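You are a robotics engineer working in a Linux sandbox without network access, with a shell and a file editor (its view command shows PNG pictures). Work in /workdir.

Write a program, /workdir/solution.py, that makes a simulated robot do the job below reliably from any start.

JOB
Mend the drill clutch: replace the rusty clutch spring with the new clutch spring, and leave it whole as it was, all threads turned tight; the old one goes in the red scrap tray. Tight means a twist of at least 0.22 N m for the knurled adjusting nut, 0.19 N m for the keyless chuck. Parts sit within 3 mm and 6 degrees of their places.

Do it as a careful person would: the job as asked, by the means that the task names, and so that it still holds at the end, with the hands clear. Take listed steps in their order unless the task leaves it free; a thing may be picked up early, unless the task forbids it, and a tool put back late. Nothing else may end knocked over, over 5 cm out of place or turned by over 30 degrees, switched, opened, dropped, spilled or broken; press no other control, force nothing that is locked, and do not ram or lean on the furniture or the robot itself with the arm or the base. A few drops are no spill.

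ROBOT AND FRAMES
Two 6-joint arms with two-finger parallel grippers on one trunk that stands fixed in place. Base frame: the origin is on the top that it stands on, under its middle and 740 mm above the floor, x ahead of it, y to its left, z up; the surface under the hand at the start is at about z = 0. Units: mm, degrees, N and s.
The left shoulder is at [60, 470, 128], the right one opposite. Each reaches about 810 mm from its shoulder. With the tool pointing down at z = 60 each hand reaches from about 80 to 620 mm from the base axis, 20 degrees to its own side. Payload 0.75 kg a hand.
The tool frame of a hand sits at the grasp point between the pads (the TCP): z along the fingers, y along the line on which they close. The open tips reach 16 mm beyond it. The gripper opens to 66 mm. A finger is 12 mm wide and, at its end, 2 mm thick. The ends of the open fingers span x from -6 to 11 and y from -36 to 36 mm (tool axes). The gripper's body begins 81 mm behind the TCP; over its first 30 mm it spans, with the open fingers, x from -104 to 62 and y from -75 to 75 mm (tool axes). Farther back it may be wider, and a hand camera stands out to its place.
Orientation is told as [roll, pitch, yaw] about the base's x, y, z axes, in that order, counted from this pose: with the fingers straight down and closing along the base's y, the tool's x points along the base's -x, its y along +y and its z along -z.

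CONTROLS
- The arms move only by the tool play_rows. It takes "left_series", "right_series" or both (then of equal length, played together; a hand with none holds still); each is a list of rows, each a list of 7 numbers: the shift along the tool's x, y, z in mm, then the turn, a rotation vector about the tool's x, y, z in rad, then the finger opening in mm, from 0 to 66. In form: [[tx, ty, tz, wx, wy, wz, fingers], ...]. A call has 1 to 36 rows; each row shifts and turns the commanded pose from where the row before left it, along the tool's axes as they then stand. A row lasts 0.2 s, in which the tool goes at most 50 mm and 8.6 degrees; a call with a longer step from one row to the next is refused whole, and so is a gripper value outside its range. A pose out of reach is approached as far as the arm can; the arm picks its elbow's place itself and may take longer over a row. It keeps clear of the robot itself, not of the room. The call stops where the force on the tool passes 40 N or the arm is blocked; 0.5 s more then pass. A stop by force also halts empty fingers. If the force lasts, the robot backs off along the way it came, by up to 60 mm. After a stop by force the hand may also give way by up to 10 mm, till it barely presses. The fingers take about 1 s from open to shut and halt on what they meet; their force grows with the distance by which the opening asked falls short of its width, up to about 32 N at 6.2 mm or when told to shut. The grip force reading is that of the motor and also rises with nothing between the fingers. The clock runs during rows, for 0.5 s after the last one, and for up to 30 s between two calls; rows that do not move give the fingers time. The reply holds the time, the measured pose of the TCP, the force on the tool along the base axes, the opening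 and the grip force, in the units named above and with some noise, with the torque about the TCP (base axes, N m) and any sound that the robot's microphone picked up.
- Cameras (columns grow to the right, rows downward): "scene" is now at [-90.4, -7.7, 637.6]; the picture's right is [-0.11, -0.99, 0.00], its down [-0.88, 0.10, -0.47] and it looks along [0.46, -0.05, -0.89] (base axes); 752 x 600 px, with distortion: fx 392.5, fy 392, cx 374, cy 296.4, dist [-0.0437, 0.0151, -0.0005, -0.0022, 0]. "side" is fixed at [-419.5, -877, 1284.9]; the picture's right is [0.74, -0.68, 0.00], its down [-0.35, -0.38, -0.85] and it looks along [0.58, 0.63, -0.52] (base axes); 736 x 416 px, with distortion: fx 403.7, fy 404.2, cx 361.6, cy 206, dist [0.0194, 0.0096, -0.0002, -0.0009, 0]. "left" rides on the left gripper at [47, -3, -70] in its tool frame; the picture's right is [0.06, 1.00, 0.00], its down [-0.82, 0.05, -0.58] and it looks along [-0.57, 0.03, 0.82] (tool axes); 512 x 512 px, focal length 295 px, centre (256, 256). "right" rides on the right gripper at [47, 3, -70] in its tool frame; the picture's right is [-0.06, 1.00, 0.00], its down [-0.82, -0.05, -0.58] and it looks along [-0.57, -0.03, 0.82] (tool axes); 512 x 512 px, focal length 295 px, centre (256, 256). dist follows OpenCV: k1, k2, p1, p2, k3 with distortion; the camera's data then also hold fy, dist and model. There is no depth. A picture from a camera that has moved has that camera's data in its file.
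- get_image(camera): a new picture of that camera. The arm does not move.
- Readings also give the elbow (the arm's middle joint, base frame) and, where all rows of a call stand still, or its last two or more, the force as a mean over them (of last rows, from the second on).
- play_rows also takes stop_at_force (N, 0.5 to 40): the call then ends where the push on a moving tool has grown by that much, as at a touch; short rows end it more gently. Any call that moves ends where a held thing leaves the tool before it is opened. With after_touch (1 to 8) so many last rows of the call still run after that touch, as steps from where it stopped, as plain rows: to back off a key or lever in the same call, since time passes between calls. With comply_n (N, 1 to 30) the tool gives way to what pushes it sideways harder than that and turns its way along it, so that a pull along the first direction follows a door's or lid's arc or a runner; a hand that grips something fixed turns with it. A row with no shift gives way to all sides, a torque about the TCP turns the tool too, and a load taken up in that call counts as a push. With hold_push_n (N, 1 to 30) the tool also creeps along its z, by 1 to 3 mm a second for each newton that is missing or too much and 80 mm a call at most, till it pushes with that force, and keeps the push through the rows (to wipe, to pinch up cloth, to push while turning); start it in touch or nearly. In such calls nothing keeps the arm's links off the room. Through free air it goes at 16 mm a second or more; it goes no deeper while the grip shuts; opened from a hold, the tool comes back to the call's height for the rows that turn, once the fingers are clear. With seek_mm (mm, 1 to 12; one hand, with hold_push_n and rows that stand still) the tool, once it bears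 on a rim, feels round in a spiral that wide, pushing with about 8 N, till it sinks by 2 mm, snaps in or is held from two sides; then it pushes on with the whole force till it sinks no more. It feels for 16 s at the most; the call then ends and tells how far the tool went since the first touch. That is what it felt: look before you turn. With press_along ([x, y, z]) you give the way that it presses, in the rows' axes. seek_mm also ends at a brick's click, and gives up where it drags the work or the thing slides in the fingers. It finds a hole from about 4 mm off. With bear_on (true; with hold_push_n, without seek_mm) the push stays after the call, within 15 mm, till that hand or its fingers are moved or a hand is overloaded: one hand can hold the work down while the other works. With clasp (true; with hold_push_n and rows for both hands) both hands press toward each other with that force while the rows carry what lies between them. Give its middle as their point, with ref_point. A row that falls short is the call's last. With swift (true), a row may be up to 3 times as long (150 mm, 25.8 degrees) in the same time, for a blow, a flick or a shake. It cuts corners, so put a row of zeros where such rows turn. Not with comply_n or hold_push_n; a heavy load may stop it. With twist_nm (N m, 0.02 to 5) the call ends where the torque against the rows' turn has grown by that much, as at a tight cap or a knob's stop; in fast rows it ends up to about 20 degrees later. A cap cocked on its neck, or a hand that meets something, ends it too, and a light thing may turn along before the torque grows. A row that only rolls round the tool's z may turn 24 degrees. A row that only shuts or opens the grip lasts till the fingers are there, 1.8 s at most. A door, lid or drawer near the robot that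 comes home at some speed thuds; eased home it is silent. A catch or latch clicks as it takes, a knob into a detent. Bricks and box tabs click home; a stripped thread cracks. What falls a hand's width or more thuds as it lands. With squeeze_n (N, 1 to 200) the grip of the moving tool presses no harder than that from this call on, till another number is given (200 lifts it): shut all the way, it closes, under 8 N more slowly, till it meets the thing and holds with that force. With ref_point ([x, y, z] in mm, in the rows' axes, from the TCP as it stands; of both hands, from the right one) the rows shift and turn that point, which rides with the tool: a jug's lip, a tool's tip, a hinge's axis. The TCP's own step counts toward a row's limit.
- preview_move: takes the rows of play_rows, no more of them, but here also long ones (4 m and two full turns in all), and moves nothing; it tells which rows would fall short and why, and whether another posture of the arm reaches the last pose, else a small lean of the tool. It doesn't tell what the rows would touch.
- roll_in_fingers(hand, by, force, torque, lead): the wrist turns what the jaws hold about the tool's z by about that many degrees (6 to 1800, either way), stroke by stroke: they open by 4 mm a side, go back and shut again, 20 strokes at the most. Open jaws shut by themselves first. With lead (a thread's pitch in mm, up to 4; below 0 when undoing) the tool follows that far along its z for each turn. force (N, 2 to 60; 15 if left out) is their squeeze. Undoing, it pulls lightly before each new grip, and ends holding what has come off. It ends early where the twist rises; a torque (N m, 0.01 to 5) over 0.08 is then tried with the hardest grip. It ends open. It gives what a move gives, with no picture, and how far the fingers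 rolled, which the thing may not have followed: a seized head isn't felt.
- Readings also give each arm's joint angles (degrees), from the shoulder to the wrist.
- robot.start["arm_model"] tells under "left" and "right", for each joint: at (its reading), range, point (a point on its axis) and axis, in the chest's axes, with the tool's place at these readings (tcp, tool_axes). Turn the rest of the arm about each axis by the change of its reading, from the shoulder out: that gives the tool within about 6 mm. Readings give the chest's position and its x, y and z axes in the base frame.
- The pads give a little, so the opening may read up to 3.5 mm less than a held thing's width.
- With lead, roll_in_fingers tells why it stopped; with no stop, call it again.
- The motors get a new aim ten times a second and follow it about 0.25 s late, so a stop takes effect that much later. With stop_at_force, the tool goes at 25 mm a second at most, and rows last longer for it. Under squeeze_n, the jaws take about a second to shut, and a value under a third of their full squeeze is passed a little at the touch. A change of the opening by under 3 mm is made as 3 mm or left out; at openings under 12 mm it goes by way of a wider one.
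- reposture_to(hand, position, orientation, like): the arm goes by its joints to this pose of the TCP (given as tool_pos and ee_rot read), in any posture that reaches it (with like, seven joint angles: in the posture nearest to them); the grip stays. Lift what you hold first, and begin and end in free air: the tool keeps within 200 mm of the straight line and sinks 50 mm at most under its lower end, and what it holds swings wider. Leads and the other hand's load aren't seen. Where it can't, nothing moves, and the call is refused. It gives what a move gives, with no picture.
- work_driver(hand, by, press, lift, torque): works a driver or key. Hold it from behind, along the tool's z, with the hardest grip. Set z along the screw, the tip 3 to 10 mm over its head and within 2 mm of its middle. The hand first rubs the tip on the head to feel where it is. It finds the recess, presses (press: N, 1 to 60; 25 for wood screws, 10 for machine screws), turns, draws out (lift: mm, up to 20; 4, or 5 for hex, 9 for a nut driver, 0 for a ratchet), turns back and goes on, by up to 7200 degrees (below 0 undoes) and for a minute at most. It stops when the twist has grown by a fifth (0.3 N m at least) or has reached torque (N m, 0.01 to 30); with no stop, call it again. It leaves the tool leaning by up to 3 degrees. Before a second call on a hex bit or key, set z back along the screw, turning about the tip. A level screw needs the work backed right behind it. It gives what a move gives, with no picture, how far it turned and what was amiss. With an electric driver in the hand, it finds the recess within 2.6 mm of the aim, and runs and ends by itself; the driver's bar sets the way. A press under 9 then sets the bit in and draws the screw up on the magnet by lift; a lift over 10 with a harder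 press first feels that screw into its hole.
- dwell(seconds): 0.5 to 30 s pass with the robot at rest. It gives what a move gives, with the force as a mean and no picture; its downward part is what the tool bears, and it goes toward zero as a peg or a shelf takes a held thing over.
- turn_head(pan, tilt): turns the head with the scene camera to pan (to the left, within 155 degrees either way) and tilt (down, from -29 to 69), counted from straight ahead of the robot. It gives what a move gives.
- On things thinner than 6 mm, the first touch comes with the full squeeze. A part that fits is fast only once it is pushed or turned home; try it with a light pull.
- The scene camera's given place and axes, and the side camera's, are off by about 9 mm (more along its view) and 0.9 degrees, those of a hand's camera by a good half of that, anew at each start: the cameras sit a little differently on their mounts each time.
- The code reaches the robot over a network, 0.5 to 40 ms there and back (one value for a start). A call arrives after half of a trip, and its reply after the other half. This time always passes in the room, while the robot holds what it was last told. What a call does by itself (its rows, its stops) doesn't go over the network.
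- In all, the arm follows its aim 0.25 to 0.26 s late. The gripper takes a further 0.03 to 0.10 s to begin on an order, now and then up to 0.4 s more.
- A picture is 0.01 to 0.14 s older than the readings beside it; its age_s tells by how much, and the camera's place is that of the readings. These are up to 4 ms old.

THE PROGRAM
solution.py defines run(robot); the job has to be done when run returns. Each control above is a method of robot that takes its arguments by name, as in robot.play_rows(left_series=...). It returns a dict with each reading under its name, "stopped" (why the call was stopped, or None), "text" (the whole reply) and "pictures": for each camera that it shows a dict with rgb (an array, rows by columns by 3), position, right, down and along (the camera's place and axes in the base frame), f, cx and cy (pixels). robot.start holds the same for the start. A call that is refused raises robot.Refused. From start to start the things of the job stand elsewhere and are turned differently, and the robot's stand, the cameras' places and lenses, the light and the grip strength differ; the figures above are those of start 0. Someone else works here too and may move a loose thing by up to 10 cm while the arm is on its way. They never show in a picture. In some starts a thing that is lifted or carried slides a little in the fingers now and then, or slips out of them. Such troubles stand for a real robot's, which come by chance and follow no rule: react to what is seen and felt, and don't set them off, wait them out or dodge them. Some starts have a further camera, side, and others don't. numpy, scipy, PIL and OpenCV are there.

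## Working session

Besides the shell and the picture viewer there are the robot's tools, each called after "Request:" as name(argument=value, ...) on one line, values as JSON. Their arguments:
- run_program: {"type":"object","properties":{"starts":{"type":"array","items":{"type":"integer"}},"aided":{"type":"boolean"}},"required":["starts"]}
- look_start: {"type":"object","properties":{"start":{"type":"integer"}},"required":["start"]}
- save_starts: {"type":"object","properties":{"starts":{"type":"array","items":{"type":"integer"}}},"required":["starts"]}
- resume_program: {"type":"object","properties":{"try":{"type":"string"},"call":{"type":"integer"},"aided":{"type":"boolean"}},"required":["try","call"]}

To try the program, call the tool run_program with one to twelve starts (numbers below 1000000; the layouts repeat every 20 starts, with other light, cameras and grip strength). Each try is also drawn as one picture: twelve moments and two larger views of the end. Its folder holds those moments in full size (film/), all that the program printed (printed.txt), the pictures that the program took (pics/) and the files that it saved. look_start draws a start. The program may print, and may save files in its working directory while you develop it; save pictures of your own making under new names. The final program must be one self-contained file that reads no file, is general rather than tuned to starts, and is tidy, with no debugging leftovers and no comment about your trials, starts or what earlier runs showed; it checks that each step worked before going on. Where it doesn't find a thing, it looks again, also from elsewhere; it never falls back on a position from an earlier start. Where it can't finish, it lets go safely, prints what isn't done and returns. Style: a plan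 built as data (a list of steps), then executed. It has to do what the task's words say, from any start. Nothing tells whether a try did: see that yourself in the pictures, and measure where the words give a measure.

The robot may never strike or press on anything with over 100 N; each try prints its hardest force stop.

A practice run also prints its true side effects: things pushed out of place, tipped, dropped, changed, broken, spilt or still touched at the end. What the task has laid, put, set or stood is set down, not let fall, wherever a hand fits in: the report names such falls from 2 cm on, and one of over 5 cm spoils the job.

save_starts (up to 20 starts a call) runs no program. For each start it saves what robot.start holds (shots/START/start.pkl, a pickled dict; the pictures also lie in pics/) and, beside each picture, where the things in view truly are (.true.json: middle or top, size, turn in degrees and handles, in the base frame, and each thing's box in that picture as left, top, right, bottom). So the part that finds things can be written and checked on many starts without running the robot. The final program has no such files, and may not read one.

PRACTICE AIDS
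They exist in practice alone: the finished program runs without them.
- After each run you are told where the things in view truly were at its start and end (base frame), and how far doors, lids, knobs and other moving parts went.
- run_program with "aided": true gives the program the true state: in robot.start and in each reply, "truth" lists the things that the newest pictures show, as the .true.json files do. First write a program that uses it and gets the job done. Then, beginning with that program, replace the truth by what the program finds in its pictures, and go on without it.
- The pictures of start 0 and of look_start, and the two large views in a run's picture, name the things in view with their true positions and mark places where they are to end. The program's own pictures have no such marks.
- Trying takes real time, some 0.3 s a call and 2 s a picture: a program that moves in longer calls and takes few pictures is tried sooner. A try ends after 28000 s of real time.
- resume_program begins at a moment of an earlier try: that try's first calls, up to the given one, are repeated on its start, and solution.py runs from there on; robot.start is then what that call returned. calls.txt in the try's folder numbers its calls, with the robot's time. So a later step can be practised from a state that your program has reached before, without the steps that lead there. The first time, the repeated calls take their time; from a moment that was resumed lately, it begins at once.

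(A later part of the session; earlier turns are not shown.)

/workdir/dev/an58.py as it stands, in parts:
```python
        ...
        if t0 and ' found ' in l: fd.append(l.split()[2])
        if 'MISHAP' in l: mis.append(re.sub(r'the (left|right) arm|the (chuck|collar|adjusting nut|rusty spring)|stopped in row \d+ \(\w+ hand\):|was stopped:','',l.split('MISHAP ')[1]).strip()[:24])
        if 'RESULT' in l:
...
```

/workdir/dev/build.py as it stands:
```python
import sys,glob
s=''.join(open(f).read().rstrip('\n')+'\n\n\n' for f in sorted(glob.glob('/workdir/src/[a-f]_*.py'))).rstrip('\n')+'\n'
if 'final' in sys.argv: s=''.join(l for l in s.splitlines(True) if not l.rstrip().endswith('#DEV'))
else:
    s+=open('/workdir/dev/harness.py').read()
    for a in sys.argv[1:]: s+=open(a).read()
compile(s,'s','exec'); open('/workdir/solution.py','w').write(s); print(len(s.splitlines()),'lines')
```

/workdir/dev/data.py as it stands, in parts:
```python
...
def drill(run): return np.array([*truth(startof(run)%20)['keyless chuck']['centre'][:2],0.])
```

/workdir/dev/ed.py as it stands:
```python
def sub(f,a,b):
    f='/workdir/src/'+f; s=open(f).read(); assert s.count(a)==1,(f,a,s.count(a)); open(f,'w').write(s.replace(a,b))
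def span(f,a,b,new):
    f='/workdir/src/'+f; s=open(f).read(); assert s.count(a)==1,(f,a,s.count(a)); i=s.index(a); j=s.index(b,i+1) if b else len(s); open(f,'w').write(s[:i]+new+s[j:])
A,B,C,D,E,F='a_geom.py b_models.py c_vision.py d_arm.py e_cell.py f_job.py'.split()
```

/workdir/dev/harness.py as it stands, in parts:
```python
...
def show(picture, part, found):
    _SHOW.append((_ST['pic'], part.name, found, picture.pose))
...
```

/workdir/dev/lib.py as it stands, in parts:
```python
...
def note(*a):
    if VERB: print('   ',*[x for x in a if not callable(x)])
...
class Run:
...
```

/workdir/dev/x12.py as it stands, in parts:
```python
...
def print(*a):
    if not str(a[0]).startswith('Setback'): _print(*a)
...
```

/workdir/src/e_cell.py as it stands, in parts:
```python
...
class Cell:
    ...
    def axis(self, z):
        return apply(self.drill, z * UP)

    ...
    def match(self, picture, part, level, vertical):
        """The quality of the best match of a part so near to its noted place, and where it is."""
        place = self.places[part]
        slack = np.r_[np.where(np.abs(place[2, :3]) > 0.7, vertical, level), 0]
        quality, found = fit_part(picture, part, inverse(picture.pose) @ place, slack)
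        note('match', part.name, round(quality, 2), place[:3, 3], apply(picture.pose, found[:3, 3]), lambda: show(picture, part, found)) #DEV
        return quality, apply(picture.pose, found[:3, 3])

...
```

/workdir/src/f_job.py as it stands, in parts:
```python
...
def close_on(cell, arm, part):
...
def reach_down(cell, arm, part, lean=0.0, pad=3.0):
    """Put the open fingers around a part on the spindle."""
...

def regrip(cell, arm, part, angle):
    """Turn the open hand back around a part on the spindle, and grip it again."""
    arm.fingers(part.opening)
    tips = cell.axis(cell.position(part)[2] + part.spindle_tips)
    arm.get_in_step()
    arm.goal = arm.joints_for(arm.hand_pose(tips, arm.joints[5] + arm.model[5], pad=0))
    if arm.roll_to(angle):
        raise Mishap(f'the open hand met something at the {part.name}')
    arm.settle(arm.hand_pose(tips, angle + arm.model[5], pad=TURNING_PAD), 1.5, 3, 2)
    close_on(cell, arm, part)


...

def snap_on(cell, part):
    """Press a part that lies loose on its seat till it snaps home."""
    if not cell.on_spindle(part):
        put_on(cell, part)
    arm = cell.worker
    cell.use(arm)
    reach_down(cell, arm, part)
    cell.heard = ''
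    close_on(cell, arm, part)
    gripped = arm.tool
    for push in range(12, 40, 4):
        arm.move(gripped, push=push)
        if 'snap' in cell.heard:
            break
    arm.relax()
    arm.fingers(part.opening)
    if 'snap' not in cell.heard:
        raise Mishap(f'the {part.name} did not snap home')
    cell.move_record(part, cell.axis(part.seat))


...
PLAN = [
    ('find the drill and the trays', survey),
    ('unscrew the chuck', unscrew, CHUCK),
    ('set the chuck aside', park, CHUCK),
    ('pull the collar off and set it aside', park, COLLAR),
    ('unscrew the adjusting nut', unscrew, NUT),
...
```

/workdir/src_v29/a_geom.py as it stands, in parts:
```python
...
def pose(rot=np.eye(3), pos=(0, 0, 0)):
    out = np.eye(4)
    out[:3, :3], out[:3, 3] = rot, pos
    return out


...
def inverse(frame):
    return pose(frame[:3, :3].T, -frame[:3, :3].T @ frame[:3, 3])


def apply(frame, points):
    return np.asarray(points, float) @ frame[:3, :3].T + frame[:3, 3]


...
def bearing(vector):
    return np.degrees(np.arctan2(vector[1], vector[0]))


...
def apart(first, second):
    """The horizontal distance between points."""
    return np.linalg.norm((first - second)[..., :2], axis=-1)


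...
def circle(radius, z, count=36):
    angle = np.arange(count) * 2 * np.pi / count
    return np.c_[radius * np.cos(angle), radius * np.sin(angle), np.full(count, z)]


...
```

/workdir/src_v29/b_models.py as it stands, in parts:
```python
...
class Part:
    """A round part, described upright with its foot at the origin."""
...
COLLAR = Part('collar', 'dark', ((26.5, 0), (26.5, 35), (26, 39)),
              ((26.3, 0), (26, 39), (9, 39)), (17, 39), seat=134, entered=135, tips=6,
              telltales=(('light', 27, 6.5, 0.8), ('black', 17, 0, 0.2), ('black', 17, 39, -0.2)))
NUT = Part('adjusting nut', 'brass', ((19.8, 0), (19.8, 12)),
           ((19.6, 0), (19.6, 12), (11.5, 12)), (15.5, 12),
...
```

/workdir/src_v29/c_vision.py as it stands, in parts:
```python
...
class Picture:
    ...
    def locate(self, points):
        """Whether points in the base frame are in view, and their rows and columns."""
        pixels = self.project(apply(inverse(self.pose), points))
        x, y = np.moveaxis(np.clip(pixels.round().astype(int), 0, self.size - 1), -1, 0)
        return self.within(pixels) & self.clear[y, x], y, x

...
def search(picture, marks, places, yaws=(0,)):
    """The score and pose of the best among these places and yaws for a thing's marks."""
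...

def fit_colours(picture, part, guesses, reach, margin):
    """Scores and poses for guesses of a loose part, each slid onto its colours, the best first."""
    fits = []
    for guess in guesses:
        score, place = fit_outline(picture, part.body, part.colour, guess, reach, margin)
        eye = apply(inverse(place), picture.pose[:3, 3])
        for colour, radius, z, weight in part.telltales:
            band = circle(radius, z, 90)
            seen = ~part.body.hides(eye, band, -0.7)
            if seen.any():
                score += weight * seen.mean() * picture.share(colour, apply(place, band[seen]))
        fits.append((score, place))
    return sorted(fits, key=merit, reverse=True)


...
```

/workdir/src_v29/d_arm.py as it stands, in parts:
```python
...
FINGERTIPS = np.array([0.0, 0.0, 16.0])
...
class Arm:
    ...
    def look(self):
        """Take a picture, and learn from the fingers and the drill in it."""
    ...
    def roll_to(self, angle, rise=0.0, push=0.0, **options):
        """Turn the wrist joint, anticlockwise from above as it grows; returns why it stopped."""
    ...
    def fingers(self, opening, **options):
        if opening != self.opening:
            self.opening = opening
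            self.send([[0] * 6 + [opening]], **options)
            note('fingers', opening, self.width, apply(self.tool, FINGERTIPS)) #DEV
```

```bash
cd /workdir && cp -r src src_v30 && cat > dev/e83.py <<'EOF'
from ed import *
sub(B,"""NUT = Part('adjusting nut',""","""TICK_BAND, TICK_COUNT = circle(26.8, 6.5, 360), 16  # the white marks round the collar
NUT = Part('adjusting nut',""")
sub(C,"""def fit_colours(picture,""","""def tick_offset(picture, place):
    \"\"\"How far the collar's ticks are turned from the axes of a pose; 0 if they do not show.\"\"\"
    sight = apply(inverse(place), picture.pose[:3, 3]) - TICK_BAND
    facing = np.cos(np.radians(bearing(sight.T) - bearing(TICK_BAND.T))).clip(min=0)
    _, y, x = picture.locate(apply(place, TICK_BAND))
    shades = picture.rgb[y, x].min(1)
    waves = np.exp(1j * TICK_COUNT * np.radians(bearing(TICK_BAND.T)))
    beat = np.average((shades - np.average(shades, weights=facing)) * waves, weights=facing)
    return np.angle(beat, deg=True) / TICK_COUNT * (abs(beat) > 6)


def fit_colours(picture,""")
sub(F,"""def snap_on(cell, part):
    \"\"\"Press a part that lies loose on its seat till it snaps home.\"\"\"
""","""def snap_on(cell, part):
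    \"\"\"Line up a part that lies loose on its seat, and press it till it snaps home.\"\"\"
""")
sub(F,"""    reach_down(cell, arm, part)
    cell.heard = ''
""","""    reach_down(cell, arm, part)
    cell.heard = ''
    line_up(cell, arm, part)
""")
sub(F,"""def regrip(cell, arm, part, angle):""","""def line_up(cell, arm, part):
    \"\"\"Turn the loose collar between the open fingers till its ticks are square with the drill.\"\"\"
    for _ in range(3):
        picture = arm.look()
        offset = tick_offset(picture, pose(cell.drill[:3, :3], cell.match(picture, part, 2, 3)[1]))
        note('ticks', offset) #DEV
        if abs(offset) < 2:
            break
        close_on(cell, arm, part)
        arm.roll_to(arm.goal[5] - offset)
        arm.fingers(part.opening)


def regrip(cell, arm, part, angle):""")
EOF
cd dev && python3 e83.py && cd .. && python3 dev/build.py final && python3 dev/names.py long && cat > dev/an82.py <<'EOF'
from lib import *
TRUE={'058':{1044:-3,1045:-4,1046:0,1047:-1,1048:0,1049:1,1050:0,1051:-2,1052:0,1053:-1},
'061':{1074:-5,1075:0,1076:1,1077:0,1078:1,1079:1,1080:0,1081:4,1082:-1,1083:0}}
o=[]
for k in TRUE:
    for s,t in TRUE[k].items():
        R=Run('%s_start%d'%(k,s))
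        p,pl=[(p,P@f) for p,n,f,P in R.show if n=='collar'][-1]
        o.append(tick_offset(R.picture(p),pose(R.poses[p]['drill'][:3,:3],pl[:3,3]))-t)
print(np.round(o,1))
EOF
cd dev && python3 an82.py; cd .. && cat > dev/x13.py <<'EOF'

_put_on = put_on
def _twisted(cell, part):
    _put_on(cell, part)
    arm = next(a for a in cell.arms if apart(apply(a.tool, FINGERTIPS), cell.axis(0)) < 20)
    close_on(cell, arm, part); arm.roll_to(arm.goal[5] + [8, -8, 5, -5][int(cell.axis(0)[0] * 100) % 4]); arm.fingers(part.opening)
PLAN[:] = [PLAN[0], PLAN[1], PLAN[2], PLAN[3], ('put the collar on', _twisted, COLLAR), PLAN[11], PLAN[-1]]
EOF
python3 dev/build.py dev/x13.py
```

```text
1960 lines
undefined {'part', 'self'} unused {'run'}
unused attrs {'__post_init__', '__init__'}
unknown attrs set()
long []
[-1.2 -0.5 -0.5  0.3 -0.5 -0.5  0.2 -0.4  0.9 -0.5  0.7  0.   0.   0.1  0.   0.3  0.9 -0.   1.  -0.5]
2038 lines
```

Request:
run_program(starts=[1,4,6,8,12,18], aided=true)

```text
start 1: the program ran to its end; ended at 205 s after 142 calls; force stops 0; side effects: none; picture: runs/063_start1/film.png
truly, at the start (base frame, mm): clutch spring middle [220.0, 87.0, 12.0], turned -72.0 degrees; clutch collar middle [280.0, -100.0, 154.0], turned -90.0 degrees; keyless chuck middle [280.0, -100.0, 206.0], turned -90.0 degrees; red scrap tray top [290.0, -300.0, 4.0], turned -90.0 degrees; scrap tray middle [290.0, -300.0, 13.0], turned -90.0 degrees
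truly, at the end (base frame, mm): clutch spring middle [220.0, 87.0, 12.0], turned -72.0 degrees; clutch collar middle [280.0, -100.0, 154.0], turned -89.0 degrees; keyless chuck middle [106.0, -177.0, 32.0], turned 87.0 degrees; red scrap tray top [290.0, -300.0, 4.0], turned -90.0 degrees; scrap tray middle [290.0, -300.0, 13.0], turned -90.0 degrees
The new spring is in, the drill is whole and tight, and the old spring is scrapped.
clock 205.3 calls 142 pics 34 cpu 18 MB 273

start 4: the program ran to its end; ended at 209 s after 151 calls; force stops 0; side effects: none; picture: runs/063_start4/film.png
truly, at the start (base frame, mm): clutch spring middle [240.0, 191.0, 12.0], turned -65.0 degrees; clutch collar middle [280.0, 0.0, 154.0], turned -90.0 degrees; keyless chuck middle [280.0, 0.0, 206.0], turned -90.0 degrees; red scrap tray top [290.0, -200.0, 4.0], turned -90.0 degrees; leaflet middle [482.0, 367.0, 133.0], turned -91.0 degrees; scrap tray middle [290.0, -200.0, 13.0], turned -90.0 degrees; spares tray middle [240.0, 191.0, 6.0], turned -65.0 degrees
truly, at the end (base frame, mm): clutch spring middle [240.0, 191.0, 12.0], turned -65.0 degrees; clutch collar middle [280.0, 0.0, 154.0], turned -89.0 degrees; keyless chuck middle [114.0, -148.0, 32.0], turned 80.0 degrees; red scrap tray top [290.0, -200.0, 4.0], turned -90.0 degrees; leaflet middle [482.0, 367.0, 133.0], turned -91.0 degrees; scrap tray middle [290.0, -200.0, 13.0], turned -90.0 degrees; spares tray middle [240.0, 191.0, 6.0], turned -65.0 degrees
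The new spring is in, the drill is whole and tight, and the old spring is scrapped.
clock 208.6 calls 151 pics 34 cpu 18 MB 272

start 6: the program ran to its end; ended at 214 s after 144 calls; force stops 0; side effects: none; picture: runs/063_start6/film.png
truly, at the start (base frame, mm): clutch spring middle [128.0, 177.0, 12.0], turned -117.0 degrees; clutch collar middle [130.0, -50.0, 154.0], turned -90.0 degrees; keyless chuck middle [130.0, -50.0, 206.0], turned -90.0 degrees; red scrap tray top [140.0, -250.0, 4.0], turned -90.0 degrees; leaflet middle [408.0, 240.0, 133.0], turned -106.0 degrees; scrap tray middle [140.0, -250.0, 13.0], turned -90.0 degrees
truly, at the end (base frame, mm): clutch spring middle [128.0, 177.0, 12.0], turned -117.0 degrees; clutch collar middle [130.0, -50.0, 154.0], turned -90.0 degrees; keyless chuck middle [334.0, -320.0, 32.0], turned 16.0 degrees; red scrap tray top [140.0, -250.0, 4.0], turned -90.0 degrees; leaflet middle [408.0, 240.0, 133.0], turned -106.0 degrees; scrap tray middle [140.0, -250.0, 13.0], turned -90.0 degrees
The new spring is in, the drill is whole and tight, and the old spring is scrapped.
clock 213.7 calls 144 pics 36 cpu 18 MB 277

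start 8: the program ran to its end; ended at 202 s after 143 calls; force stops 0; side effects: none; picture: runs/063_start8/film.png
truly, at the start (base frame, mm): clutch spring middle [407.0, 96.0, 12.0], turned -115.0 degrees; clutch collar middle [280.0, -100.0, 154.0], turned -90.0 degrees; keyless chuck middle [280.0, -100.0, 206.0], turned -90.0 degrees; red scrap tray top [290.0, -300.0, 4.0], turned -90.0 degrees; scrap tray middle [290.0, -300.0, 13.0], turned -90.0 degrees
truly, at the end (base frame, mm): clutch spring middle [407.0, 96.0, 12.0], turned -115.0 degrees; clutch collar middle [280.0, -100.0, 154.0], turned -89.0 degrees; keyless chuck middle [108.0, -149.0, 32.0], turned 90.0 degrees; red scrap tray top [290.0, -300.0, 4.0], turned -90.0 degrees; scrap tray middle [290.0, -300.0, 13.0], turned -90.0 degrees
The new spring is in, the drill is whole and tight, and the old spring is scrapped.
clock 202.0 calls 143 pics 34 cpu 18 MB 273

start 12: the program ran to its end; ended at 201 s after 142 calls; force stops 0; side effects: none; picture: runs/063_start12/film.png
truly, at the start (base frame, mm): clutch spring middle [336.0, 266.0, 12.0], turned -58.0 degrees; clutch collar middle [280.0, 50.0, 154.0], turned -90.0 degrees; keyless chuck middle [280.0, 50.0, 206.0], turned -90.0 degrees; red scrap tray top [290.0, -150.0, 4.0], turned -90.0 degrees; spares tray middle [336.0, 266.0, 6.0], turned -58.0 degrees; leaflet middle [603.0, 349.0, 133.0], turned -82.0 degrees
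truly, at the end (base frame, mm): clutch spring middle [336.0, 266.0, 12.0], turned -58.0 degrees; knurled adjusting nut middle [280.0, 50.0, 162.0], turned -90.0 degrees; clutch collar middle [280.0, 50.0, 154.0], turned -90.0 degrees; keyless chuck middle [117.0, 157.0, 32.0], turned 47.0 degrees; red scrap tray top [290.0, -150.0, 4.0], turned -90.0 degrees; spares tray middle [336.0, 266.0, 6.0], turned -58.0 degrees; leaflet middle [603.0, 349.0, 133.0], turned -82.0 degrees
The new spring is in, the drill is whole and tight, and the old spring is scrapped.
clock 201.2 calls 142 pics 34 cpu 18 MB 273

start 18: the program ran to its end; ended at 199 s after 144 calls; force stops 0; side effects: none; picture: runs/063_start18/film.png
truly, at the start (base frame, mm): clutch spring middle [118.0, 312.0, 12.0], turned -66.0 degrees; clutch collar middle [180.0, 100.0, 154.0], turned -90.0 degrees; keyless chuck middle [180.0, 100.0, 206.0], turned -90.0 degrees; red scrap tray top [190.0, -100.0, 4.0], turned -90.0 degrees; leaflet middle [576.0, 276.0, 133.0], turned -89.0 degrees; spares tray middle [118.0, 312.0, 6.0], turned -66.0 degrees
truly, at the end (base frame, mm): clutch spring middle [118.0, 312.0, 12.0], turned -66.0 degrees; knurled adjusting nut middle [180.0, 100.0, 162.0], turned -90.0 degrees; clutch collar middle [180.0, 100.0, 154.0], turned -89.0 degrees; keyless chuck middle [312.0, 301.0, 32.0], turned 104.0 degrees; red scrap tray top [190.0, -100.0, 4.0], turned -90.0 degrees; spares tray middle [118.0, 312.0, 6.0], turned -66.0 degrees; leaflet middle [576.0, 276.0, 133.0], turned -89.0 degrees
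The new spring is in, the drill is whole and tight, and the old spring is scrapped.
clock 198.7 calls 144 pics 34 cpu 18 MB 271
```

```bash
cd /workdir && grep -h ticks runs/063_*/notes.txt | awk '{printf "%s ", $5}'; echo; cp -r src src_v31 && python3 dev/build.py final && python3 dev/names.py long && cp solution.py final_v2.py && grep -n "#" solution.py | cut -c1-150; grep -n "open(\|pickle\|truth\|note(" solution.py
```

```text
7.26 0.99 8.67 0.09 -6.84 0.62 -8.27 0.98 -5.20 0.02 4.57 0.75 
1960 lines
undefined {'self', 'part'} unused {'run'}
unused attrs {'__post_init__', '__init__'}
unknown attrs set()
long []
25:# ---------------------------------------------------------------- geometry
173:# ---------------------------------------------------------------- what the things look like
175:# The drill's own frame has its origin on the bench under the spindle, and x along the handle.
191:# Marks are groups of points and the colour that a picture should show there.
228:# Points on the plane of the bench, out to beyond the reach of the arms.
231:# The foot of the robot's camera mast, and the mast with the space under it, in the base frame.
238:# One finger's silhouette in the tool frame, with y counted from its pad.
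266:    profile: tuple          # (radius, z) of its outside
267:    rims: tuple             # (radius, z) of the circles that show as edges
268:    face: tuple             # radius and z of a band on its top
269:    seat: float             # z of its foot when the drill is whole
270:    entered: float          # z of its foot when it lies loose on the spindle
271:    tips: float             # z of the fingertips on it when it is gripped on the bench
272:    overreach: float = 0    # how much deeper they go on the spindle
274:    vagueness: float = 3    # how far off its height may look in a picture
275:    likeness: float = 1.3   # the merit from which a thing on the bench is taken for it
276:    slides: tuple = SLIDES  # how it may shift in a grip: a drop, and the slack around that
279:    telltales: tuple = ()   # colour, radius, z and weight of the bands that tell its ends apart
308:TICK_BAND, TICK_COUNT = circle(26.8, 6.5, 360), 16  # the white marks round the collar
320:# ---------------------------------------------------------------- pictures
358:        self.blockers = []  # solids in front of the scene, each with its pose in camera axes
639:# ---------------------------------------------------------------- the arms
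643:STRETCH = 598.0  # the longest useful distance from shoulder to wrist
646:STIFFNESS = np.array([3000, 3700, 3500, 3000, 4000, np.inf])  # N mm per degree
648:# The arm model's unknowns: joint offsets, the shoulder's place and lean, the camera's mount.
675:        self.trim = np.zeros(3)  # what is added to the command to make up for a load
677:        self.part = self.hold = None  # what is in the fingers, and its pose in the tool frame
678:        self.hold_seen = True  # whether the last picture showed that pose
679:        self.spin = 0.0  # how far that part is turned against the tool
680:        self.skew = 0.0  # how far from square the fingers shut on a part that lay on its side
682:    # Kinematics
833:    # Calibration
919:    # Readings and commands
1055:# ---------------------------------------------------------------- the workplace
1062:# Where an arm looks from at first: distance, swing away from the drill, and roll of the hand.
1086:        self.places = {}  # the pose of each tray, and of each part that is not in a hand
1089:        self.tumbled = set()  # the parts that have fallen at some time
1090:        self.chosen, self.failed = [], []  # the ways picked in this attempt, and in failed ones
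1106:    # What is where
1203:    # Getting about
1252:    # Looking for things
1374:# ---------------------------------------------------------------- handling
1378:WRIST_FRICTION = 0.13  # N m that a twist reading may owe to the wrist itself
1381:LEANS = range(-40, 51, 10)  # as far as the hand can lean next to the bench
1382:SKEWS = 0, -14, 14, -28, 28  # for getting a part that lies on its side out of a narrow place
1383:ASKEW = 10.0  # the tilt from which a part has to be gripped on its level diameter
1448:# On the spindle
1612:# On the bench
1779:# ---------------------------------------------------------------- the steps
```

Request:
run_program(starts=[1084,1085,1086,1087,1088,1089,1090,1091,1092,1093])

```text
start 1084: the program ran to its end; ended at 657 s after 464 calls; force stops 0; side effects: none; picture: runs/064_start1084/film.png
truly, at the start (base frame, mm): clutch spring middle [240.0, 191.0, 12.0], turned -65.0 degrees; clutch collar middle [280.0, 0.0, 154.0], turned -90.0 degrees; keyless chuck middle [280.0, 0.0, 206.0], turned -90.0 degrees; red scrap tray top [290.0, -200.0, 4.0], turned -90.0 degrees; leaflet middle [482.0, 367.0, 133.0], turned -91.0 degrees; scrap tray middle [290.0, -200.0, 13.0], turned -90.0 degrees; spares tray middle [240.0, 191.0, 6.0], turned -65.0 degrees
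truly, at the end (base frame, mm): clutch spring middle [280.0, 1.0, 148.0], turned -75.0 degrees; knurled adjusting nut middle [280.0, 0.0, 162.0], turned 147.0 degrees; clutch collar middle [280.0, 0.0, 154.0], turned -90.0 degrees; keyless chuck middle [280.0, 0.0, 206.0], turned 27.0 degrees; rusty clutch spring middle [289.0, -203.0, 12.0], turned -106.0 degrees; red scrap tray top [290.0, -200.0, 4.0], turned -90.0 degrees; leaflet middle [482.0, 367.0, 133.0], turned -91.0 degrees; scrap tray middle [290.0, -200.0, 13.0], turned -90.0 degrees; spares tray middle [240.0, 191.0, 6.0], turned -65.0 degrees
The new spring is in, the drill is whole and tight, and the old spring is scrapped.

start 1085: the program ran to its end; ended at 594 s after 404 calls; force stops 0; side effects: none; picture: runs/064_start1085/film.png
truly, at the start (base frame, mm): clutch spring middle [246.0, 335.0, 12.0], turned -105.0 degrees; clutch collar middle [180.0, 100.0, 154.0], turned -90.0 degrees; keyless chuck middle [180.0, 100.0, 206.0], turned -90.0 degrees; red scrap tray top [190.0, -100.0, 4.0], turned -90.0 degrees; leaflet middle [458.0, 399.0, 133.0], turned -95.0 degrees; spares tray middle [246.0, 335.0, 6.0], turned -105.0 degrees
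truly, at the end (base frame, mm): clutch spring middle [181.0, 100.0, 148.0], turned -144.0 degrees; clutch collar middle [180.0, 100.0, 154.0], turned -90.0 degrees; keyless chuck middle [180.0, 100.0, 206.0], turned 68.0 degrees; rusty clutch spring middle [188.0, -102.0, 12.0], turned -95.0 degrees; red scrap tray top [190.0, -100.0, 4.0], turned -90.0 degrees; leaflet middle [458.0, 399.0, 133.0], turned -95.0 degrees; spares tray middle [246.0, 335.0, 6.0], turned -105.0 degrees
The new spring is in, the drill is whole and tight, and the old spring is scrapped.

start 1086: the program ran to its end; ended at 617 s after 425 calls; force stops 0; side effects: none; picture: runs/064_start1086/film.png
truly, at the start (base frame, mm): clutch spring middle [128.0, 177.0, 12.0], turned -117.0 degrees; clutch collar middle [130.0, -50.0, 154.0], turned -90.0 degrees; keyless chuck middle [130.0, -50.0, 206.0], turned -90.0 degrees; red scrap tray top [140.0, -250.0, 4.0], turned -90.0 degrees; leaflet middle [408.0, 240.0, 133.0], turned -106.0 degrees; scrap tray middle [140.0, -250.0, 13.0], turned -90.0 degrees
truly, at the end (base frame, mm): clutch spring middle [130.0, -50.0, 148.0], turned -153.0 degrees; knurled adjusting nut middle [130.0, -50.0, 162.0], turned -48.0 degrees; clutch collar middle [130.0, -50.0, 154.0], turned -90.0 degrees; keyless chuck middle [130.0, -50.0, 206.0], turned 48.0 degrees; rusty clutch spring middle [139.0, -251.0, 12.0], turned -101.0 degrees; red scrap tray top [140.0, -250.0, 4.0], turned -90.0 degrees; leaflet middle [408.0, 240.0, 133.0], turned -106.0 degrees; scrap tray middle [140.0, -250.0, 13.0], turned -90.0 degrees
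The new spring is in, the drill is whole and tight, and the old spring is scrapped.

start 1087: the program ran to its end; ended at 622 s after 424 calls; force stops 0; side effects: none; picture: runs/064_start1087/film.png
truly, at the start (base frame, mm): clutch spring middle [275.0, 213.0, 12.0], turned -60.0 degrees; clutch collar middle [180.0, 50.0, 154.0], turned -90.0 degrees; keyless chuck middle [180.0, 50.0, 206.0], turned -90.0 degrees; red scrap tray top [190.0, -150.0, 4.0], turned -90.0 degrees; leaflet middle [511.0, 344.0, 133.0], turned -101.0 degrees; spares tray middle [275.0, 213.0, 6.0], turned -60.0 degrees
truly, at the end (base frame, mm): clutch spring middle [180.0, 51.0, 148.0], turned -85.0 degrees; clutch collar middle [180.0, 50.0, 154.0], turned -89.0 degrees; keyless chuck middle [180.0, 50.0, 206.0], turned 67.0 degrees; rusty clutch spring middle [189.0, -153.0, 12.0], turned -99.0 degrees; red scrap tray top [190.0, -150.0, 4.0], turned -90.0 degrees; leaflet middle [511.0, 344.0, 133.0], turned -101.0 degrees; spares tray middle [275.0, 213.0, 6.0], turned -60.0 degrees
The new spring is in, the drill is whole and tight, and the old spring is scrapped.

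start 1088: the program ran to its end; ended at 629 s after 444 calls; force stops 0; side effects: none; picture: runs/064_start1088/film.png
truly, at the start (base frame, mm): clutch spring middle [407.0, 96.0, 12.0], turned -115.0 degrees; clutch collar middle [280.0, -100.0, 154.0], turned -90.0 degrees; keyless chuck middle [280.0, -100.0, 206.0], turned -90.0 degrees; red scrap tray top [290.0, -300.0, 4.0], turned -90.0 degrees; scrap tray middle [290.0, -300.0, 13.0], turned -90.0 degrees
truly, at the end (base frame, mm): clutch spring middle [280.0, -99.0, 148.0], turned -138.0 degrees; knurled adjusting nut middle [280.0, -100.0, 162.0], turned -85.0 degrees; clutch collar middle [280.0, -100.0, 154.0], turned -90.0 degrees; keyless chuck middle [280.0, -100.0, 206.0], turned 19.0 degrees; rusty clutch spring middle [289.0, -301.0, 12.0], turned -114.0 degrees; red scrap tray top [290.0, -300.0, 4.0], turned -90.0 degrees; scrap tray middle [290.0, -300.0, 13.0], turned -90.0 degrees
Setback: the right arm was stopped: stopped in row 5 (right hand): the held thing left the tool; the commanded pose is now the measured one.
The new spring is in, the drill is whole and tight, and the old spring is scrapped.

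start 1089: the program ran to its end; ended at 619 s after 417 calls; force stops 0; side effects: none; picture: runs/064_start1089/film.png
truly, at the start (base frame, mm): clutch spring middle [151.0, 64.0, 12.0], turned -75.0 degrees; clutch collar middle [180.0, -100.0, 154.0], turned -90.0 degrees; keyless chuck middle [180.0, -100.0, 206.0], turned -90.0 degrees; red scrap tray top [190.0, -300.0, 4.0], turned -90.0 degrees; leaflet middle [412.0, 230.0, 133.0], turned -87.0 degrees; scrap tray middle [190.0, -300.0, 13.0], turned -90.0 degrees
truly, at the end (base frame, mm): clutch spring middle [179.0, -101.0, 148.0], turned -39.0 degrees; clutch collar middle [180.0, -100.0, 154.0], turned -90.0 degrees; keyless chuck middle [180.0, -100.0, 206.0], turned 51.0 degrees; rusty clutch spring middle [188.0, -301.0, 12.0], turned -110.0 degrees; red scrap tray top [190.0, -300.0, 4.0], turned -90.0 degrees; leaflet middle [412.0, 230.0, 133.0], turned -87.0 degrees; scrap tray middle [190.0, -300.0, 13.0], turned -90.0 degrees
The new spring is in, the drill is whole and tight, and the old spring is scrapped.

start 1090: the program ran to its end; ended at 625 s after 428 calls; force stops 0; side effects: none; picture: runs/064_start1090/film.png
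truly, at the start (base frame, mm): clutch spring middle [330.0, 254.0, 12.0], turned -68.0 degrees; clutch collar middle [230.0, 50.0, 154.0], turned -90.0 degrees; keyless chuck middle [230.0, 50.0, 206.0], turned -90.0 degrees; red scrap tray top [240.0, -150.0, 4.0], turned -90.0 degrees; spares tray middle [330.0, 254.0, 6.0], turned -68.0 degrees; leaflet middle [585.0, 335.0, 133.0], turned -79.0 degrees
truly, at the end (base frame, mm): clutch spring middle [229.0, 50.0, 148.0], turned -143.0 degrees; clutch collar middle [230.0, 50.0, 154.0], turned -90.0 degrees; keyless chuck middle [230.0, 50.0, 206.0], turned 29.0 degrees; rusty clutch spring middle [240.0, -151.0, 12.0], turned -101.0 degrees; red scrap tray top [240.0, -150.0, 4.0], turned -90.0 degrees; spares tray middle [330.0, 254.0, 6.0], turned -68.0 degrees; leaflet middle [585.0, 335.0, 133.0], turned -79.0 degrees
The new spring is in, the drill is whole and tight, and the old spring is scrapped.

start 1091: the program ran to its end; ended at 634 s after 417 calls; force stops 0; side effects: none; picture: runs/064_start1091/film.png
truly, at the start (base frame, mm): clutch spring middle [202.0, 289.0, 12.0], turned -97.0 degrees; clutch collar middle [180.0, 100.0, 154.0], turned -90.0 degrees; keyless chuck middle [180.0, 100.0, 206.0], turned -90.0 degrees; red scrap tray top [190.0, -100.0, 4.0], turned -90.0 degrees; leaflet middle [459.0, 392.0, 133.0], turned -94.0 degrees; spares tray middle [202.0, 289.0, 6.0], turned -97.0 degrees
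truly, at the end (base frame, mm): clutch spring middle [179.0, 101.0, 148.0], turned -134.0 degrees; clutch collar middle [180.0, 100.0, 154.0], turned -90.0 degrees; keyless chuck middle [180.0, 100.0, 206.0], turned 73.0 degrees; rusty clutch spring middle [191.0, -101.0, 12.0], turned -94.0 degrees; red scrap tray top [190.0, -100.0, 4.0], turned -90.0 degrees; leaflet middle [459.0, 392.0, 133.0], turned -94.0 degrees; spares tray middle [202.0, 289.0, 6.0], turned -97.0 degrees
Setback: the adjusting nut is no longer where it was.
The new spring is in, the drill is whole and tight, and the old spring is scrapped.

start 1092: the program ran to its end; ended at 610 s after 407 calls; force stops 0; side effects: none; picture: runs/064_start1092/film.png
truly, at the start (base frame, mm): clutch spring middle [336.0, 266.0, 12.0], turned -58.0 degrees; clutch collar middle [280.0, 50.0, 154.0], turned -90.0 degrees; keyless chuck middle [280.0, 50.0, 206.0], turned -90.0 degrees; red scrap tray top [290.0, -150.0, 4.0], turned -90.0 degrees; spares tray middle [336.0, 266.0, 6.0], turned -58.0 degrees
truly, at the end (base frame, mm): clutch spring middle [280.0, 51.0, 148.0], turned -126.0 degrees; clutch collar middle [280.0, 50.0, 154.0], turned -89.0 degrees; keyless chuck middle [280.0, 50.0, 206.0], turned 50.0 degrees; rusty clutch spring middle [286.0, -152.0, 12.0], turned -103.0 degrees; red scrap tray top [290.0, -150.0, 4.0], turned -90.0 degrees; spares tray middle [336.0, 266.0, 6.0], turned -58.0 degrees; leaflet middle [603.0, 349.0, 133.0], turned -82.0 degrees
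The new spring is in, the drill is whole and tight, and the old spring is scrapped.

start 1093: the program ran to its end; ended at 619 s after 421 calls; force stops 0; side effects: none; picture: runs/064_start1093/film.png
truly, at the start (base frame, mm): clutch spring middle [202.0, 156.0, 12.0], turned -93.0 degrees; clutch collar middle [280.0, 0.0, 154.0], turned -90.0 degrees; keyless chuck middle [280.0, 0.0, 206.0], turned -90.0 degrees; red scrap tray top [290.0, -200.0, 4.0], turned -90.0 degrees; leaflet middle [499.0, 336.0, 133.0], turned -100.0 degrees; scrap tray middle [290.0, -200.0, 13.0], turned -90.0 degrees
truly, at the end (base frame, mm): clutch spring middle [280.0, 0.0, 148.0], turned -139.0 degrees; knurled adjusting nut middle [280.0, 0.0, 162.0], turned -33.0 degrees; clutch collar middle [280.0, 0.0, 154.0], turned -90.0 degrees; keyless chuck middle [280.0, 0.0, 206.0], turned 10.0 degrees; rusty clutch spring middle [290.0, -202.0, 12.0], turned -105.0 degrees; red scrap tray top [290.0, -200.0, 4.0], turned -90.0 degrees; leaflet middle [499.0, 336.0, 133.0], turned -100.0 degrees; scrap tray middle [290.0, -200.0, 13.0], turned -90.0 degrees
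The new spring is in, the drill is whole and tight, and the old spring is scrapped.
```

```bash
cd /workdir && python3 - <<'EOF'
import re,glob
for f in ['runs/058_start1044/notes.txt','runs/060_start1064/notes.txt','runs/058_start1045/notes.txt']:
    step='';T={}
    for l in open(f):
        if '=====' in l: step=l.split('=====')[1].strip()
        m=re.search(r' roll \w+ (\S+) (\S+) .* T (\S+)',l)
        if m and step.startswith('screw'): T.setdefault(step,[]).append('%s:%s'%(round(float(m.group(2))),m.group(3)))
    print(f)
    for k,v in T.items(): print('  ',k,len(v),' '.join(v[-34:]))
EOF
sed -n 300,306p runs/064_start1084/calls.txt | cut -c1-260
```

```text
runs/058_start1044/notes.txt
   screw the nut tight 67 -157:0.06 -162:0.05 0:0.00 -4:0.04 -10:0.02 -14:0.05 -19:0.07 -25:0.04 -30:0.06 -35:0.02 -40:0.07 -44:0.02 -49:0.04 -54:0.02 -59:0.03 -64:0.01 -69:0.05 -74:0.04 -80:0.01 -84:0.08 -90:0.07 -94:0.06 -100:0.05 -104:0.07 -109:0.11 -114:0.19 -119:0.20 -120:0.27 -121:0.30 -122:0.37 -124:0.41 -125:0.42 -126:0.50 0:0.04
   screw the chuck tight 65 -64:0.09 -69:0.04 -74:0.06 -79:0.09 -84:0.08 -89:0.02 -94:0.07 -99:0.06 -104:0.07 -109:0.09 -114:0.09 -119:0.04 -124:0.04 -129:0.02 -134:0.04 -139:0.11 -144:0.08 -149:0.00 -154:0.09 -159:0.06 -164:0.06 0:0.01 -4:0.16 -9:0.23 -10:0.26 -12:0.27 -13:0.28 -14:0.33 -15:0.34 -17:0.34 -18:0.37 -20:0.35 -21:0.43 0:-0.02
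runs/060_start1064/notes.txt
   screw the nut tight 41 -160:0.05 160:-0.03 -160:0.03 160:0.01 -159:0.01 160:0.02 -57:0.00 -63:0.04 -68:-0.01 -73:0.07 -78:0.00 -82:0.03 -88:-0.01 -92:0.05 -97:0.04 -102:0.05 -108:0.06 -113:-0.02 -118:-0.02 -122:0.02 -128:0.05 -133:0.02 -137:0.01 -142:0.02 -147:0.10 -151:0.26 -153:0.30 -154:0.30 -155:0.37 -156:0.39 -158:0.39 0:0.08 -1:0.56 0:-0.03
   screw the chuck tight 40 160:0.00 -159:0.04 160:-0.01 47:0.03 42:0.09 36:0.11 31:0.06 26:0.08 22:0.07 16:0.05 11:0.05 7:0.06 2:0.07 -3:0.07 -9:0.03 -14:0.04 -19:0.03 -24:0.02 -29:0.04 -33:0.09 -38:0.17 -43:0.22 -44:0.22 -46:0.22 -47:0.26 -48:0.27 -49:0.27 -51:0.33 -52:0.33 -54:0.33 -55:0.42 -57:0.37 -58:0.42 0:0.00
runs/058_start1045/notes.txt
   screw the nut tight 26 160:0.01 -159:0.07 160:0.03 -159:0.04 160:0.02 -159:0.01 160:-0.01 -159:0.03 160:-0.04 -159:0.05 160:0.03 -159:0.04 160:0.03 -56:0.05 -62:0.12 -67:0.06 -71:0.07 -76:0.05 -81:0.07 -85:0.25 -87:0.24 -88:0.27 -89:0.36 -90:0.45 -91:0.51 0:0.00
   screw the chuck tight 29 160:0.03 -159:0.05 160:0.00 -159:0.07 160:0.00 -159:0.05 160:0.00 -159:0.04 160:0.00 47:0.07 42:0.06 37:0.03 32:0.06 27:0.08 22:0.10 18:0.12 13:0.23 11:0.26 10:0.25 9:0.28 7:0.32 6:0.32 5:0.34 3:0.36 2:0.37 0:0.40 -2:0.35 -3:0.38 0:0.04
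300 456.2 s play_rows
301 457.1 s play_rows
302 458.1 s play_rows
303 459.2 s play_rows
304 461.6 s play_rows
305 462.3 s reposture_to
306 463.5 s play_rows
```

Request:
run_program(starts=[1094,1095,1096,1097,1098,1099,1100,1101,1102,1103])

```text
start 1094: the program ran to its end; ended at 666 s after 446 calls; force stops 0; side effects: none; picture: runs/065_start1094/film.png
truly, at the start (base frame, mm): clutch spring middle [244.0, 178.0, 12.0], turned -75.0 degrees; clutch collar middle [180.0, 0.0, 154.0], turned -90.0 degrees; keyless chuck middle [180.0, 0.0, 206.0], turned -90.0 degrees; red scrap tray top [190.0, -200.0, 4.0], turned -90.0 degrees; scrap tray middle [190.0, -200.0, 13.0], turned -90.0 degrees; spares tray middle [244.0, 178.0, 6.0], turned -75.0 degrees; leaflet middle [566.0, 195.0, 133.0], turned -90.0 degrees
truly, at the end (base frame, mm): clutch collar middle [180.0, 0.0, 154.0], turned -91.0 degrees; keyless chuck middle [180.0, 0.0, 206.0], turned 36.0 degrees; rusty clutch spring middle [189.0, -202.0, 12.0], turned -102.0 degrees; red scrap tray top [190.0, -200.0, 4.0], turned -90.0 degrees; scrap tray middle [190.0, -200.0, 13.0], turned -90.0 degrees
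Setback: the adjusting nut is no longer where it was.
Setback: the left arm was stopped: stopped in row 1 (left hand): the held thing left the tool; the commanded pose is now the measured one.
The new spring is in, the drill is whole and tight, and the old spring is scrapped.

start 1095: the program ran to its end; ended at 609 s after 424 calls; force stops 0; side effects: none; picture: runs/065_start1095/film.png
truly, at the start (base frame, mm): clutch spring middle [138.0, 169.0, 12.0], turned -65.0 degrees; clutch collar middle [230.0, 0.0, 154.0], turned -90.0 degrees; keyless chuck middle [230.0, 0.0, 206.0], turned -90.0 degrees; red scrap tray top [240.0, -200.0, 4.0], turned -90.0 degrees; leaflet middle [527.0, 317.0, 133.0], turned -79.0 degrees; scrap tray middle [240.0, -200.0, 13.0], turned -90.0 degrees
truly, at the end (base frame, mm): clutch collar middle [230.0, 0.0, 154.0], turned -91.0 degrees; keyless chuck middle [230.0, 0.0, 206.0], turned 47.0 degrees; rusty clutch spring middle [241.0, -201.0, 12.0], turned -104.0 degrees; red scrap tray top [240.0, -200.0, 4.0], turned -90.0 degrees; leaflet middle [527.0, 317.0, 133.0], turned -79.0 degrees; scrap tray middle [240.0, -200.0, 13.0], turned -90.0 degrees
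The new spring is in, the drill is whole and tight, and the old spring is scrapped.

start 1096: the program ran to its end; ended at 601 s after 413 calls; force stops 0; side effects: none; picture: runs/065_start1096/film.png
truly, at the start (base frame, mm): clutch spring middle [244.0, 224.0, 12.0], turned -119.0 degrees; clutch collar middle [230.0, 50.0, 154.0], turned -90.0 degrees; keyless chuck middle [230.0, 50.0, 206.0], turned -90.0 degrees; red scrap tray top [240.0, -150.0, 4.0], turned -90.0 degrees; spares tray middle [244.0, 224.0, 6.0], turned -119.0 degrees; leaflet middle [503.0, 369.0, 133.0], turned -100.0 degrees
truly, at the end (base frame, mm): clutch collar middle [230.0, 50.0, 154.0], turned -90.0 degrees; keyless chuck middle [230.0, 50.0, 206.0], turned 51.0 degrees; rusty clutch spring middle [240.0, -151.0, 12.0], turned -101.0 degrees; red scrap tray top [240.0, -150.0, 4.0], turned -90.0 degrees; leaflet middle [503.0, 369.0, 133.0], turned -100.0 degrees; spares tray middle [244.0, 224.0, 6.0], turned -119.0 degrees; scrap tray middle [240.0, -150.0, 13.0], turned -90.0 degrees
The new spring is in, the drill is whole and tight, and the old spring is scrapped.

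start 1097: the program ran to its end; ended at 621 s after 427 calls; force stops 0; side effects: none; picture: runs/065_start1097/film.png
truly, at the start (base frame, mm): clutch spring middle [337.0, 224.0, 12.0], turned -115.0 degrees; clutch collar middle [230.0, 50.0, 154.0], turned -90.0 degrees; keyless chuck middle [230.0, 50.0, 206.0], turned -90.0 degrees; spares tray middle [337.0, 224.0, 6.0], turned -115.0 degrees; leaflet middle [579.0, 316.0, 133.0], turned -81.0 degrees
truly, at the end (base frame, mm): clutch collar middle [230.0, 50.0, 154.0], turned -90.0 degrees; keyless chuck middle [230.0, 50.0, 206.0], turned 100.0 degrees; leaflet middle [579.0, 316.0, 133.0], turned -81.0 degrees; spares tray middle [337.0, 224.0, 6.0], turned -115.0 degrees
The new spring is in, the drill is whole and tight, and the old spring is scrapped.

start 1098: the program ran to its end; ended at 589 s after 408 calls; force stops 0; side effects: none; picture: runs/065_start1098/film.png
truly, at the start (base frame, mm): clutch spring middle [118.0, 312.0, 12.0], turned -66.0 degrees; clutch collar middle [180.0, 100.0, 154.0], turned -90.0 degrees; keyless chuck middle [180.0, 100.0, 206.0], turned -90.0 degrees; red scrap tray top [190.0, -100.0, 4.0], turned -90.0 degrees; spares tray middle [118.0, 312.0, 6.0], turned -66.0 degrees
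truly, at the end (base frame, mm): clutch spring middle [179.0, 100.0, 148.0], turned 167.0 degrees; clutch collar middle [180.0, 100.0, 154.0], turned -89.0 degrees; keyless chuck middle [180.0, 100.0, 206.0], turned 65.0 degrees; rusty clutch spring middle [191.0, -101.0, 12.0], turned -96.0 degrees; red scrap tray top [190.0, -100.0, 4.0], turned -90.0 degrees; spares tray middle [118.0, 312.0, 6.0], turned -66.0 degrees; leaflet middle [576.0, 276.0, 133.0], turned -89.0 degrees
The new spring is in, the drill is whole and tight, and the old spring is scrapped.

start 1099: the program ran to its end; ended at 606 s after 424 calls; force stops 0; side effects: none; picture: runs/065_start1099/film.png
truly, at the start (base frame, mm): clutch spring middle [80.0, 178.0, 12.0], turned -64.0 degrees; clutch collar middle [180.0, 0.0, 154.0], turned -90.0 degrees; keyless chuck middle [180.0, 0.0, 206.0], turned -90.0 degrees; red scrap tray top [190.0, -200.0, 4.0], turned -90.0 degrees; leaflet middle [510.0, 240.0, 133.0], turned -70.0 degrees; scrap tray middle [190.0, -200.0, 13.0], turned -90.0 degrees
truly, at the end (base frame, mm): clutch spring middle [180.0, 1.0, 148.0], turned -10.0 degrees; knurled adjusting nut middle [180.0, 0.0, 162.0], turned -95.0 degrees; clutch collar middle [180.0, 0.0, 154.0], turned -90.0 degrees; keyless chuck middle [180.0, 0.0, 206.0], turned 51.0 degrees; rusty clutch spring middle [188.0, -200.0, 12.0], turned -99.0 degrees; red scrap tray top [190.0, -200.0, 4.0], turned -90.0 degrees; leaflet middle [510.0, 240.0, 133.0], turned -70.0 degrees; scrap tray middle [190.0, -200.0, 13.0], turned -90.0 degrees
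The new spring is in, the drill is whole and tight, and the old spring is scrapped.

start 1100: the program ran to its end; ended at 599 s after 408 calls; force stops 0; side effects: none; picture: runs/065_start1100/film.png
truly, at the start (base frame, mm): clutch spring middle [145.0, 151.0, 12.0], turned -62.0 degrees; clutch collar middle [230.0, 0.0, 154.0], turned -90.0 degrees; keyless chuck middle [230.0, 0.0, 206.0], turned -90.0 degrees; red scrap tray top [240.0, -200.0, 4.0], turned -90.0 degrees; leaflet middle [473.0, 371.0, 133.0], turned -79.0 degrees; scrap tray middle [240.0, -200.0, 13.0], turned -90.0 degrees
truly, at the end (base frame, mm): clutch spring middle [230.0, 1.0, 148.0], turned 4.0 degrees; knurled adjusting nut middle [230.0, 0.0, 162.0], turned -35.0 degrees; clutch collar middle [230.0, 0.0, 154.0], turned -90.0 degrees; keyless chuck middle [230.0, 0.0, 206.0], turned 53.0 degrees; rusty clutch spring middle [241.0, -202.0, 12.0], turned -105.0 degrees; red scrap tray top [240.0, -200.0, 4.0], turned -90.0 degrees; leaflet middle [473.0, 371.0, 133.0], turned -79.0 degrees; scrap tray middle [240.0, -200.0, 13.0], turned -90.0 degrees
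The new spring is in, the drill is whole and tight, and the old spring is scrapped.

start 1101: the program ran to its end; ended at 597 s after 414 calls; force stops 0; side effects: none; picture: runs/065_start1101/film.png
truly, at the start (base frame, mm): clutch spring middle [220.0, 87.0, 12.0], turned -72.0 degrees; clutch collar middle [280.0, -100.0, 154.0], turned -90.0 degrees; keyless chuck middle [280.0, -100.0, 206.0], turned -90.0 degrees; red scrap tray top [290.0, -300.0, 4.0], turned -90.0 degrees; scrap tray middle [290.0, -300.0, 13.0], turned -90.0 degrees
truly, at the end (base frame, mm): clutch spring middle [280.0, -101.0, 148.0], turned -57.0 degrees; clutch collar middle [280.0, -100.0, 154.0], turned -90.0 degrees; keyless chuck middle [280.0, -100.0, 206.0], turned 70.0 degrees; rusty clutch spring middle [288.0, -299.0, 12.0], turned -114.0 degrees; red scrap tray top [290.0, -300.0, 4.0], turned -90.0 degrees; scrap tray middle [290.0, -300.0, 13.0], turned -90.0 degrees
Setback: the chuck is no longer where it was.
The new spring is in, the drill is whole and tight, and the old spring is scrapped.

start 1102: the program ran to its end; ended at 660 s after 463 calls; force stops 0; side effects: none; picture: runs/065_start1102/film.png
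truly, at the start (base frame, mm): clutch spring middle [220.0, 258.0, 12.0], turned -108.0 degrees; clutch collar middle [180.0, 100.0, 154.0], turned -90.0 degrees; keyless chuck middle [180.0, 100.0, 206.0], turned -90.0 degrees; red scrap tray top [190.0, -100.0, 4.0], turned -90.0 degrees; leaflet middle [454.0, 416.0, 133.0], turned -91.0 degrees; spares tray middle [220.0, 258.0, 6.0], turned -108.0 degrees
truly, at the end (base frame, mm): clutch spring middle [180.0, 101.0, 148.0], turned -158.0 degrees; clutch collar middle [180.0, 100.0, 154.0], turned -90.0 degrees; keyless chuck middle [180.0, 100.0, 206.0], turned 74.0 degrees; rusty clutch spring middle [191.0, -100.0, 12.0], turned -95.0 degrees; red scrap tray top [190.0, -100.0, 4.0], turned -90.0 degrees; leaflet middle [454.0, 416.0, 133.0], turned -91.0 degrees; spares tray middle [220.0, 258.0, 6.0], turned -108.0 degrees
The new spring is in, the drill is whole and tight, and the old spring is scrapped.

start 1103: the program ran to its end; ended at 590 s after 417 calls; force stops 0; side effects: none; picture: runs/065_start1103/film.png
truly, at the start (base frame, mm): clutch spring middle [162.0, 99.0, 12.0], turned -98.0 degrees; clutch collar middle [180.0, -50.0, 154.0], turned -90.0 degrees; keyless chuck middle [180.0, -50.0, 206.0], turned -90.0 degrees; red scrap tray top [190.0, -250.0, 4.0], turned -90.0 degrees; scrap tray middle [190.0, -250.0, 13.0], turned -90.0 degrees; leaflet middle [523.0, 180.0, 133.0], turned -83.0 degrees
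truly, at the end (base frame, mm): clutch spring middle [180.0, -49.0, 148.0], turned -133.0 degrees; knurled adjusting nut middle [180.0, -50.0, 162.0], turned -82.0 degrees; clutch collar middle [180.0, -50.0, 154.0], turned -90.0 degrees; keyless chuck middle [180.0, -50.0, 206.0], turned 51.0 degrees; rusty clutch spring middle [189.0, -250.0, 12.0], turned -105.0 degrees; red scrap tray top [190.0, -250.0, 4.0], turned -90.0 degrees; scrap tray middle [190.0, -250.0, 13.0], turned -90.0 degrees; leaflet middle [523.0, 180.0, 133.0], turned -83.0 degrees
The new spring is in, the drill is whole and tight, and the old spring is scrapped.
```

```bash
cd /workdir && cmp solution.py final_v2.py && python3 - <<'EOF'
import glob,cv2,json,numpy as np
rows=[]
for s in 1094,1095,1096,1097:
    fs=sorted(f for f in glob.glob('runs/065_start%d/pics/*.png'%s) if '000_' not in f)
    def blue(f):
        b,g,r=cv2.imread(f).astype(int).transpose(2,0,1); return ((b>g+25)&(b>r+50)).mean()
    i=max(range(30,len(fs)),key=lambda i:blue(fs[i]))
    ims=[]
    for f in [fs[i-4],fs[i],fs[i+4],fs[-1]]:
        im=cv2.resize(cv2.rotate(cv2.imread(f),cv2.ROTATE_180),(280,280),interpolation=cv2.INTER_AREA); cv2.putText(im,'%d %s'%(s,f.split('/')[-1][:5]),(3,14),0,.5,(0,255,255),1); ims.append(im)
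    rows.append(np.hstack(ims))
cv2.imwrite('/tmp/a.png',np.vstack(rows))
EOF
cat runs/06[45]_*/printed.txt | grep Setback | sed -E 's/(left|right)/X/g; s/row [0-9]+/row/' | cut -c1-100 | sort | uniq -c
```

```text
      2 Setback: the X arm was stopped: stopped in row (X hand): the held thing X the tool; the commanded po
      2 Setback: the adjusting nut is no longer where it was.
      1 Setback: the chuck is no longer where it was.
```

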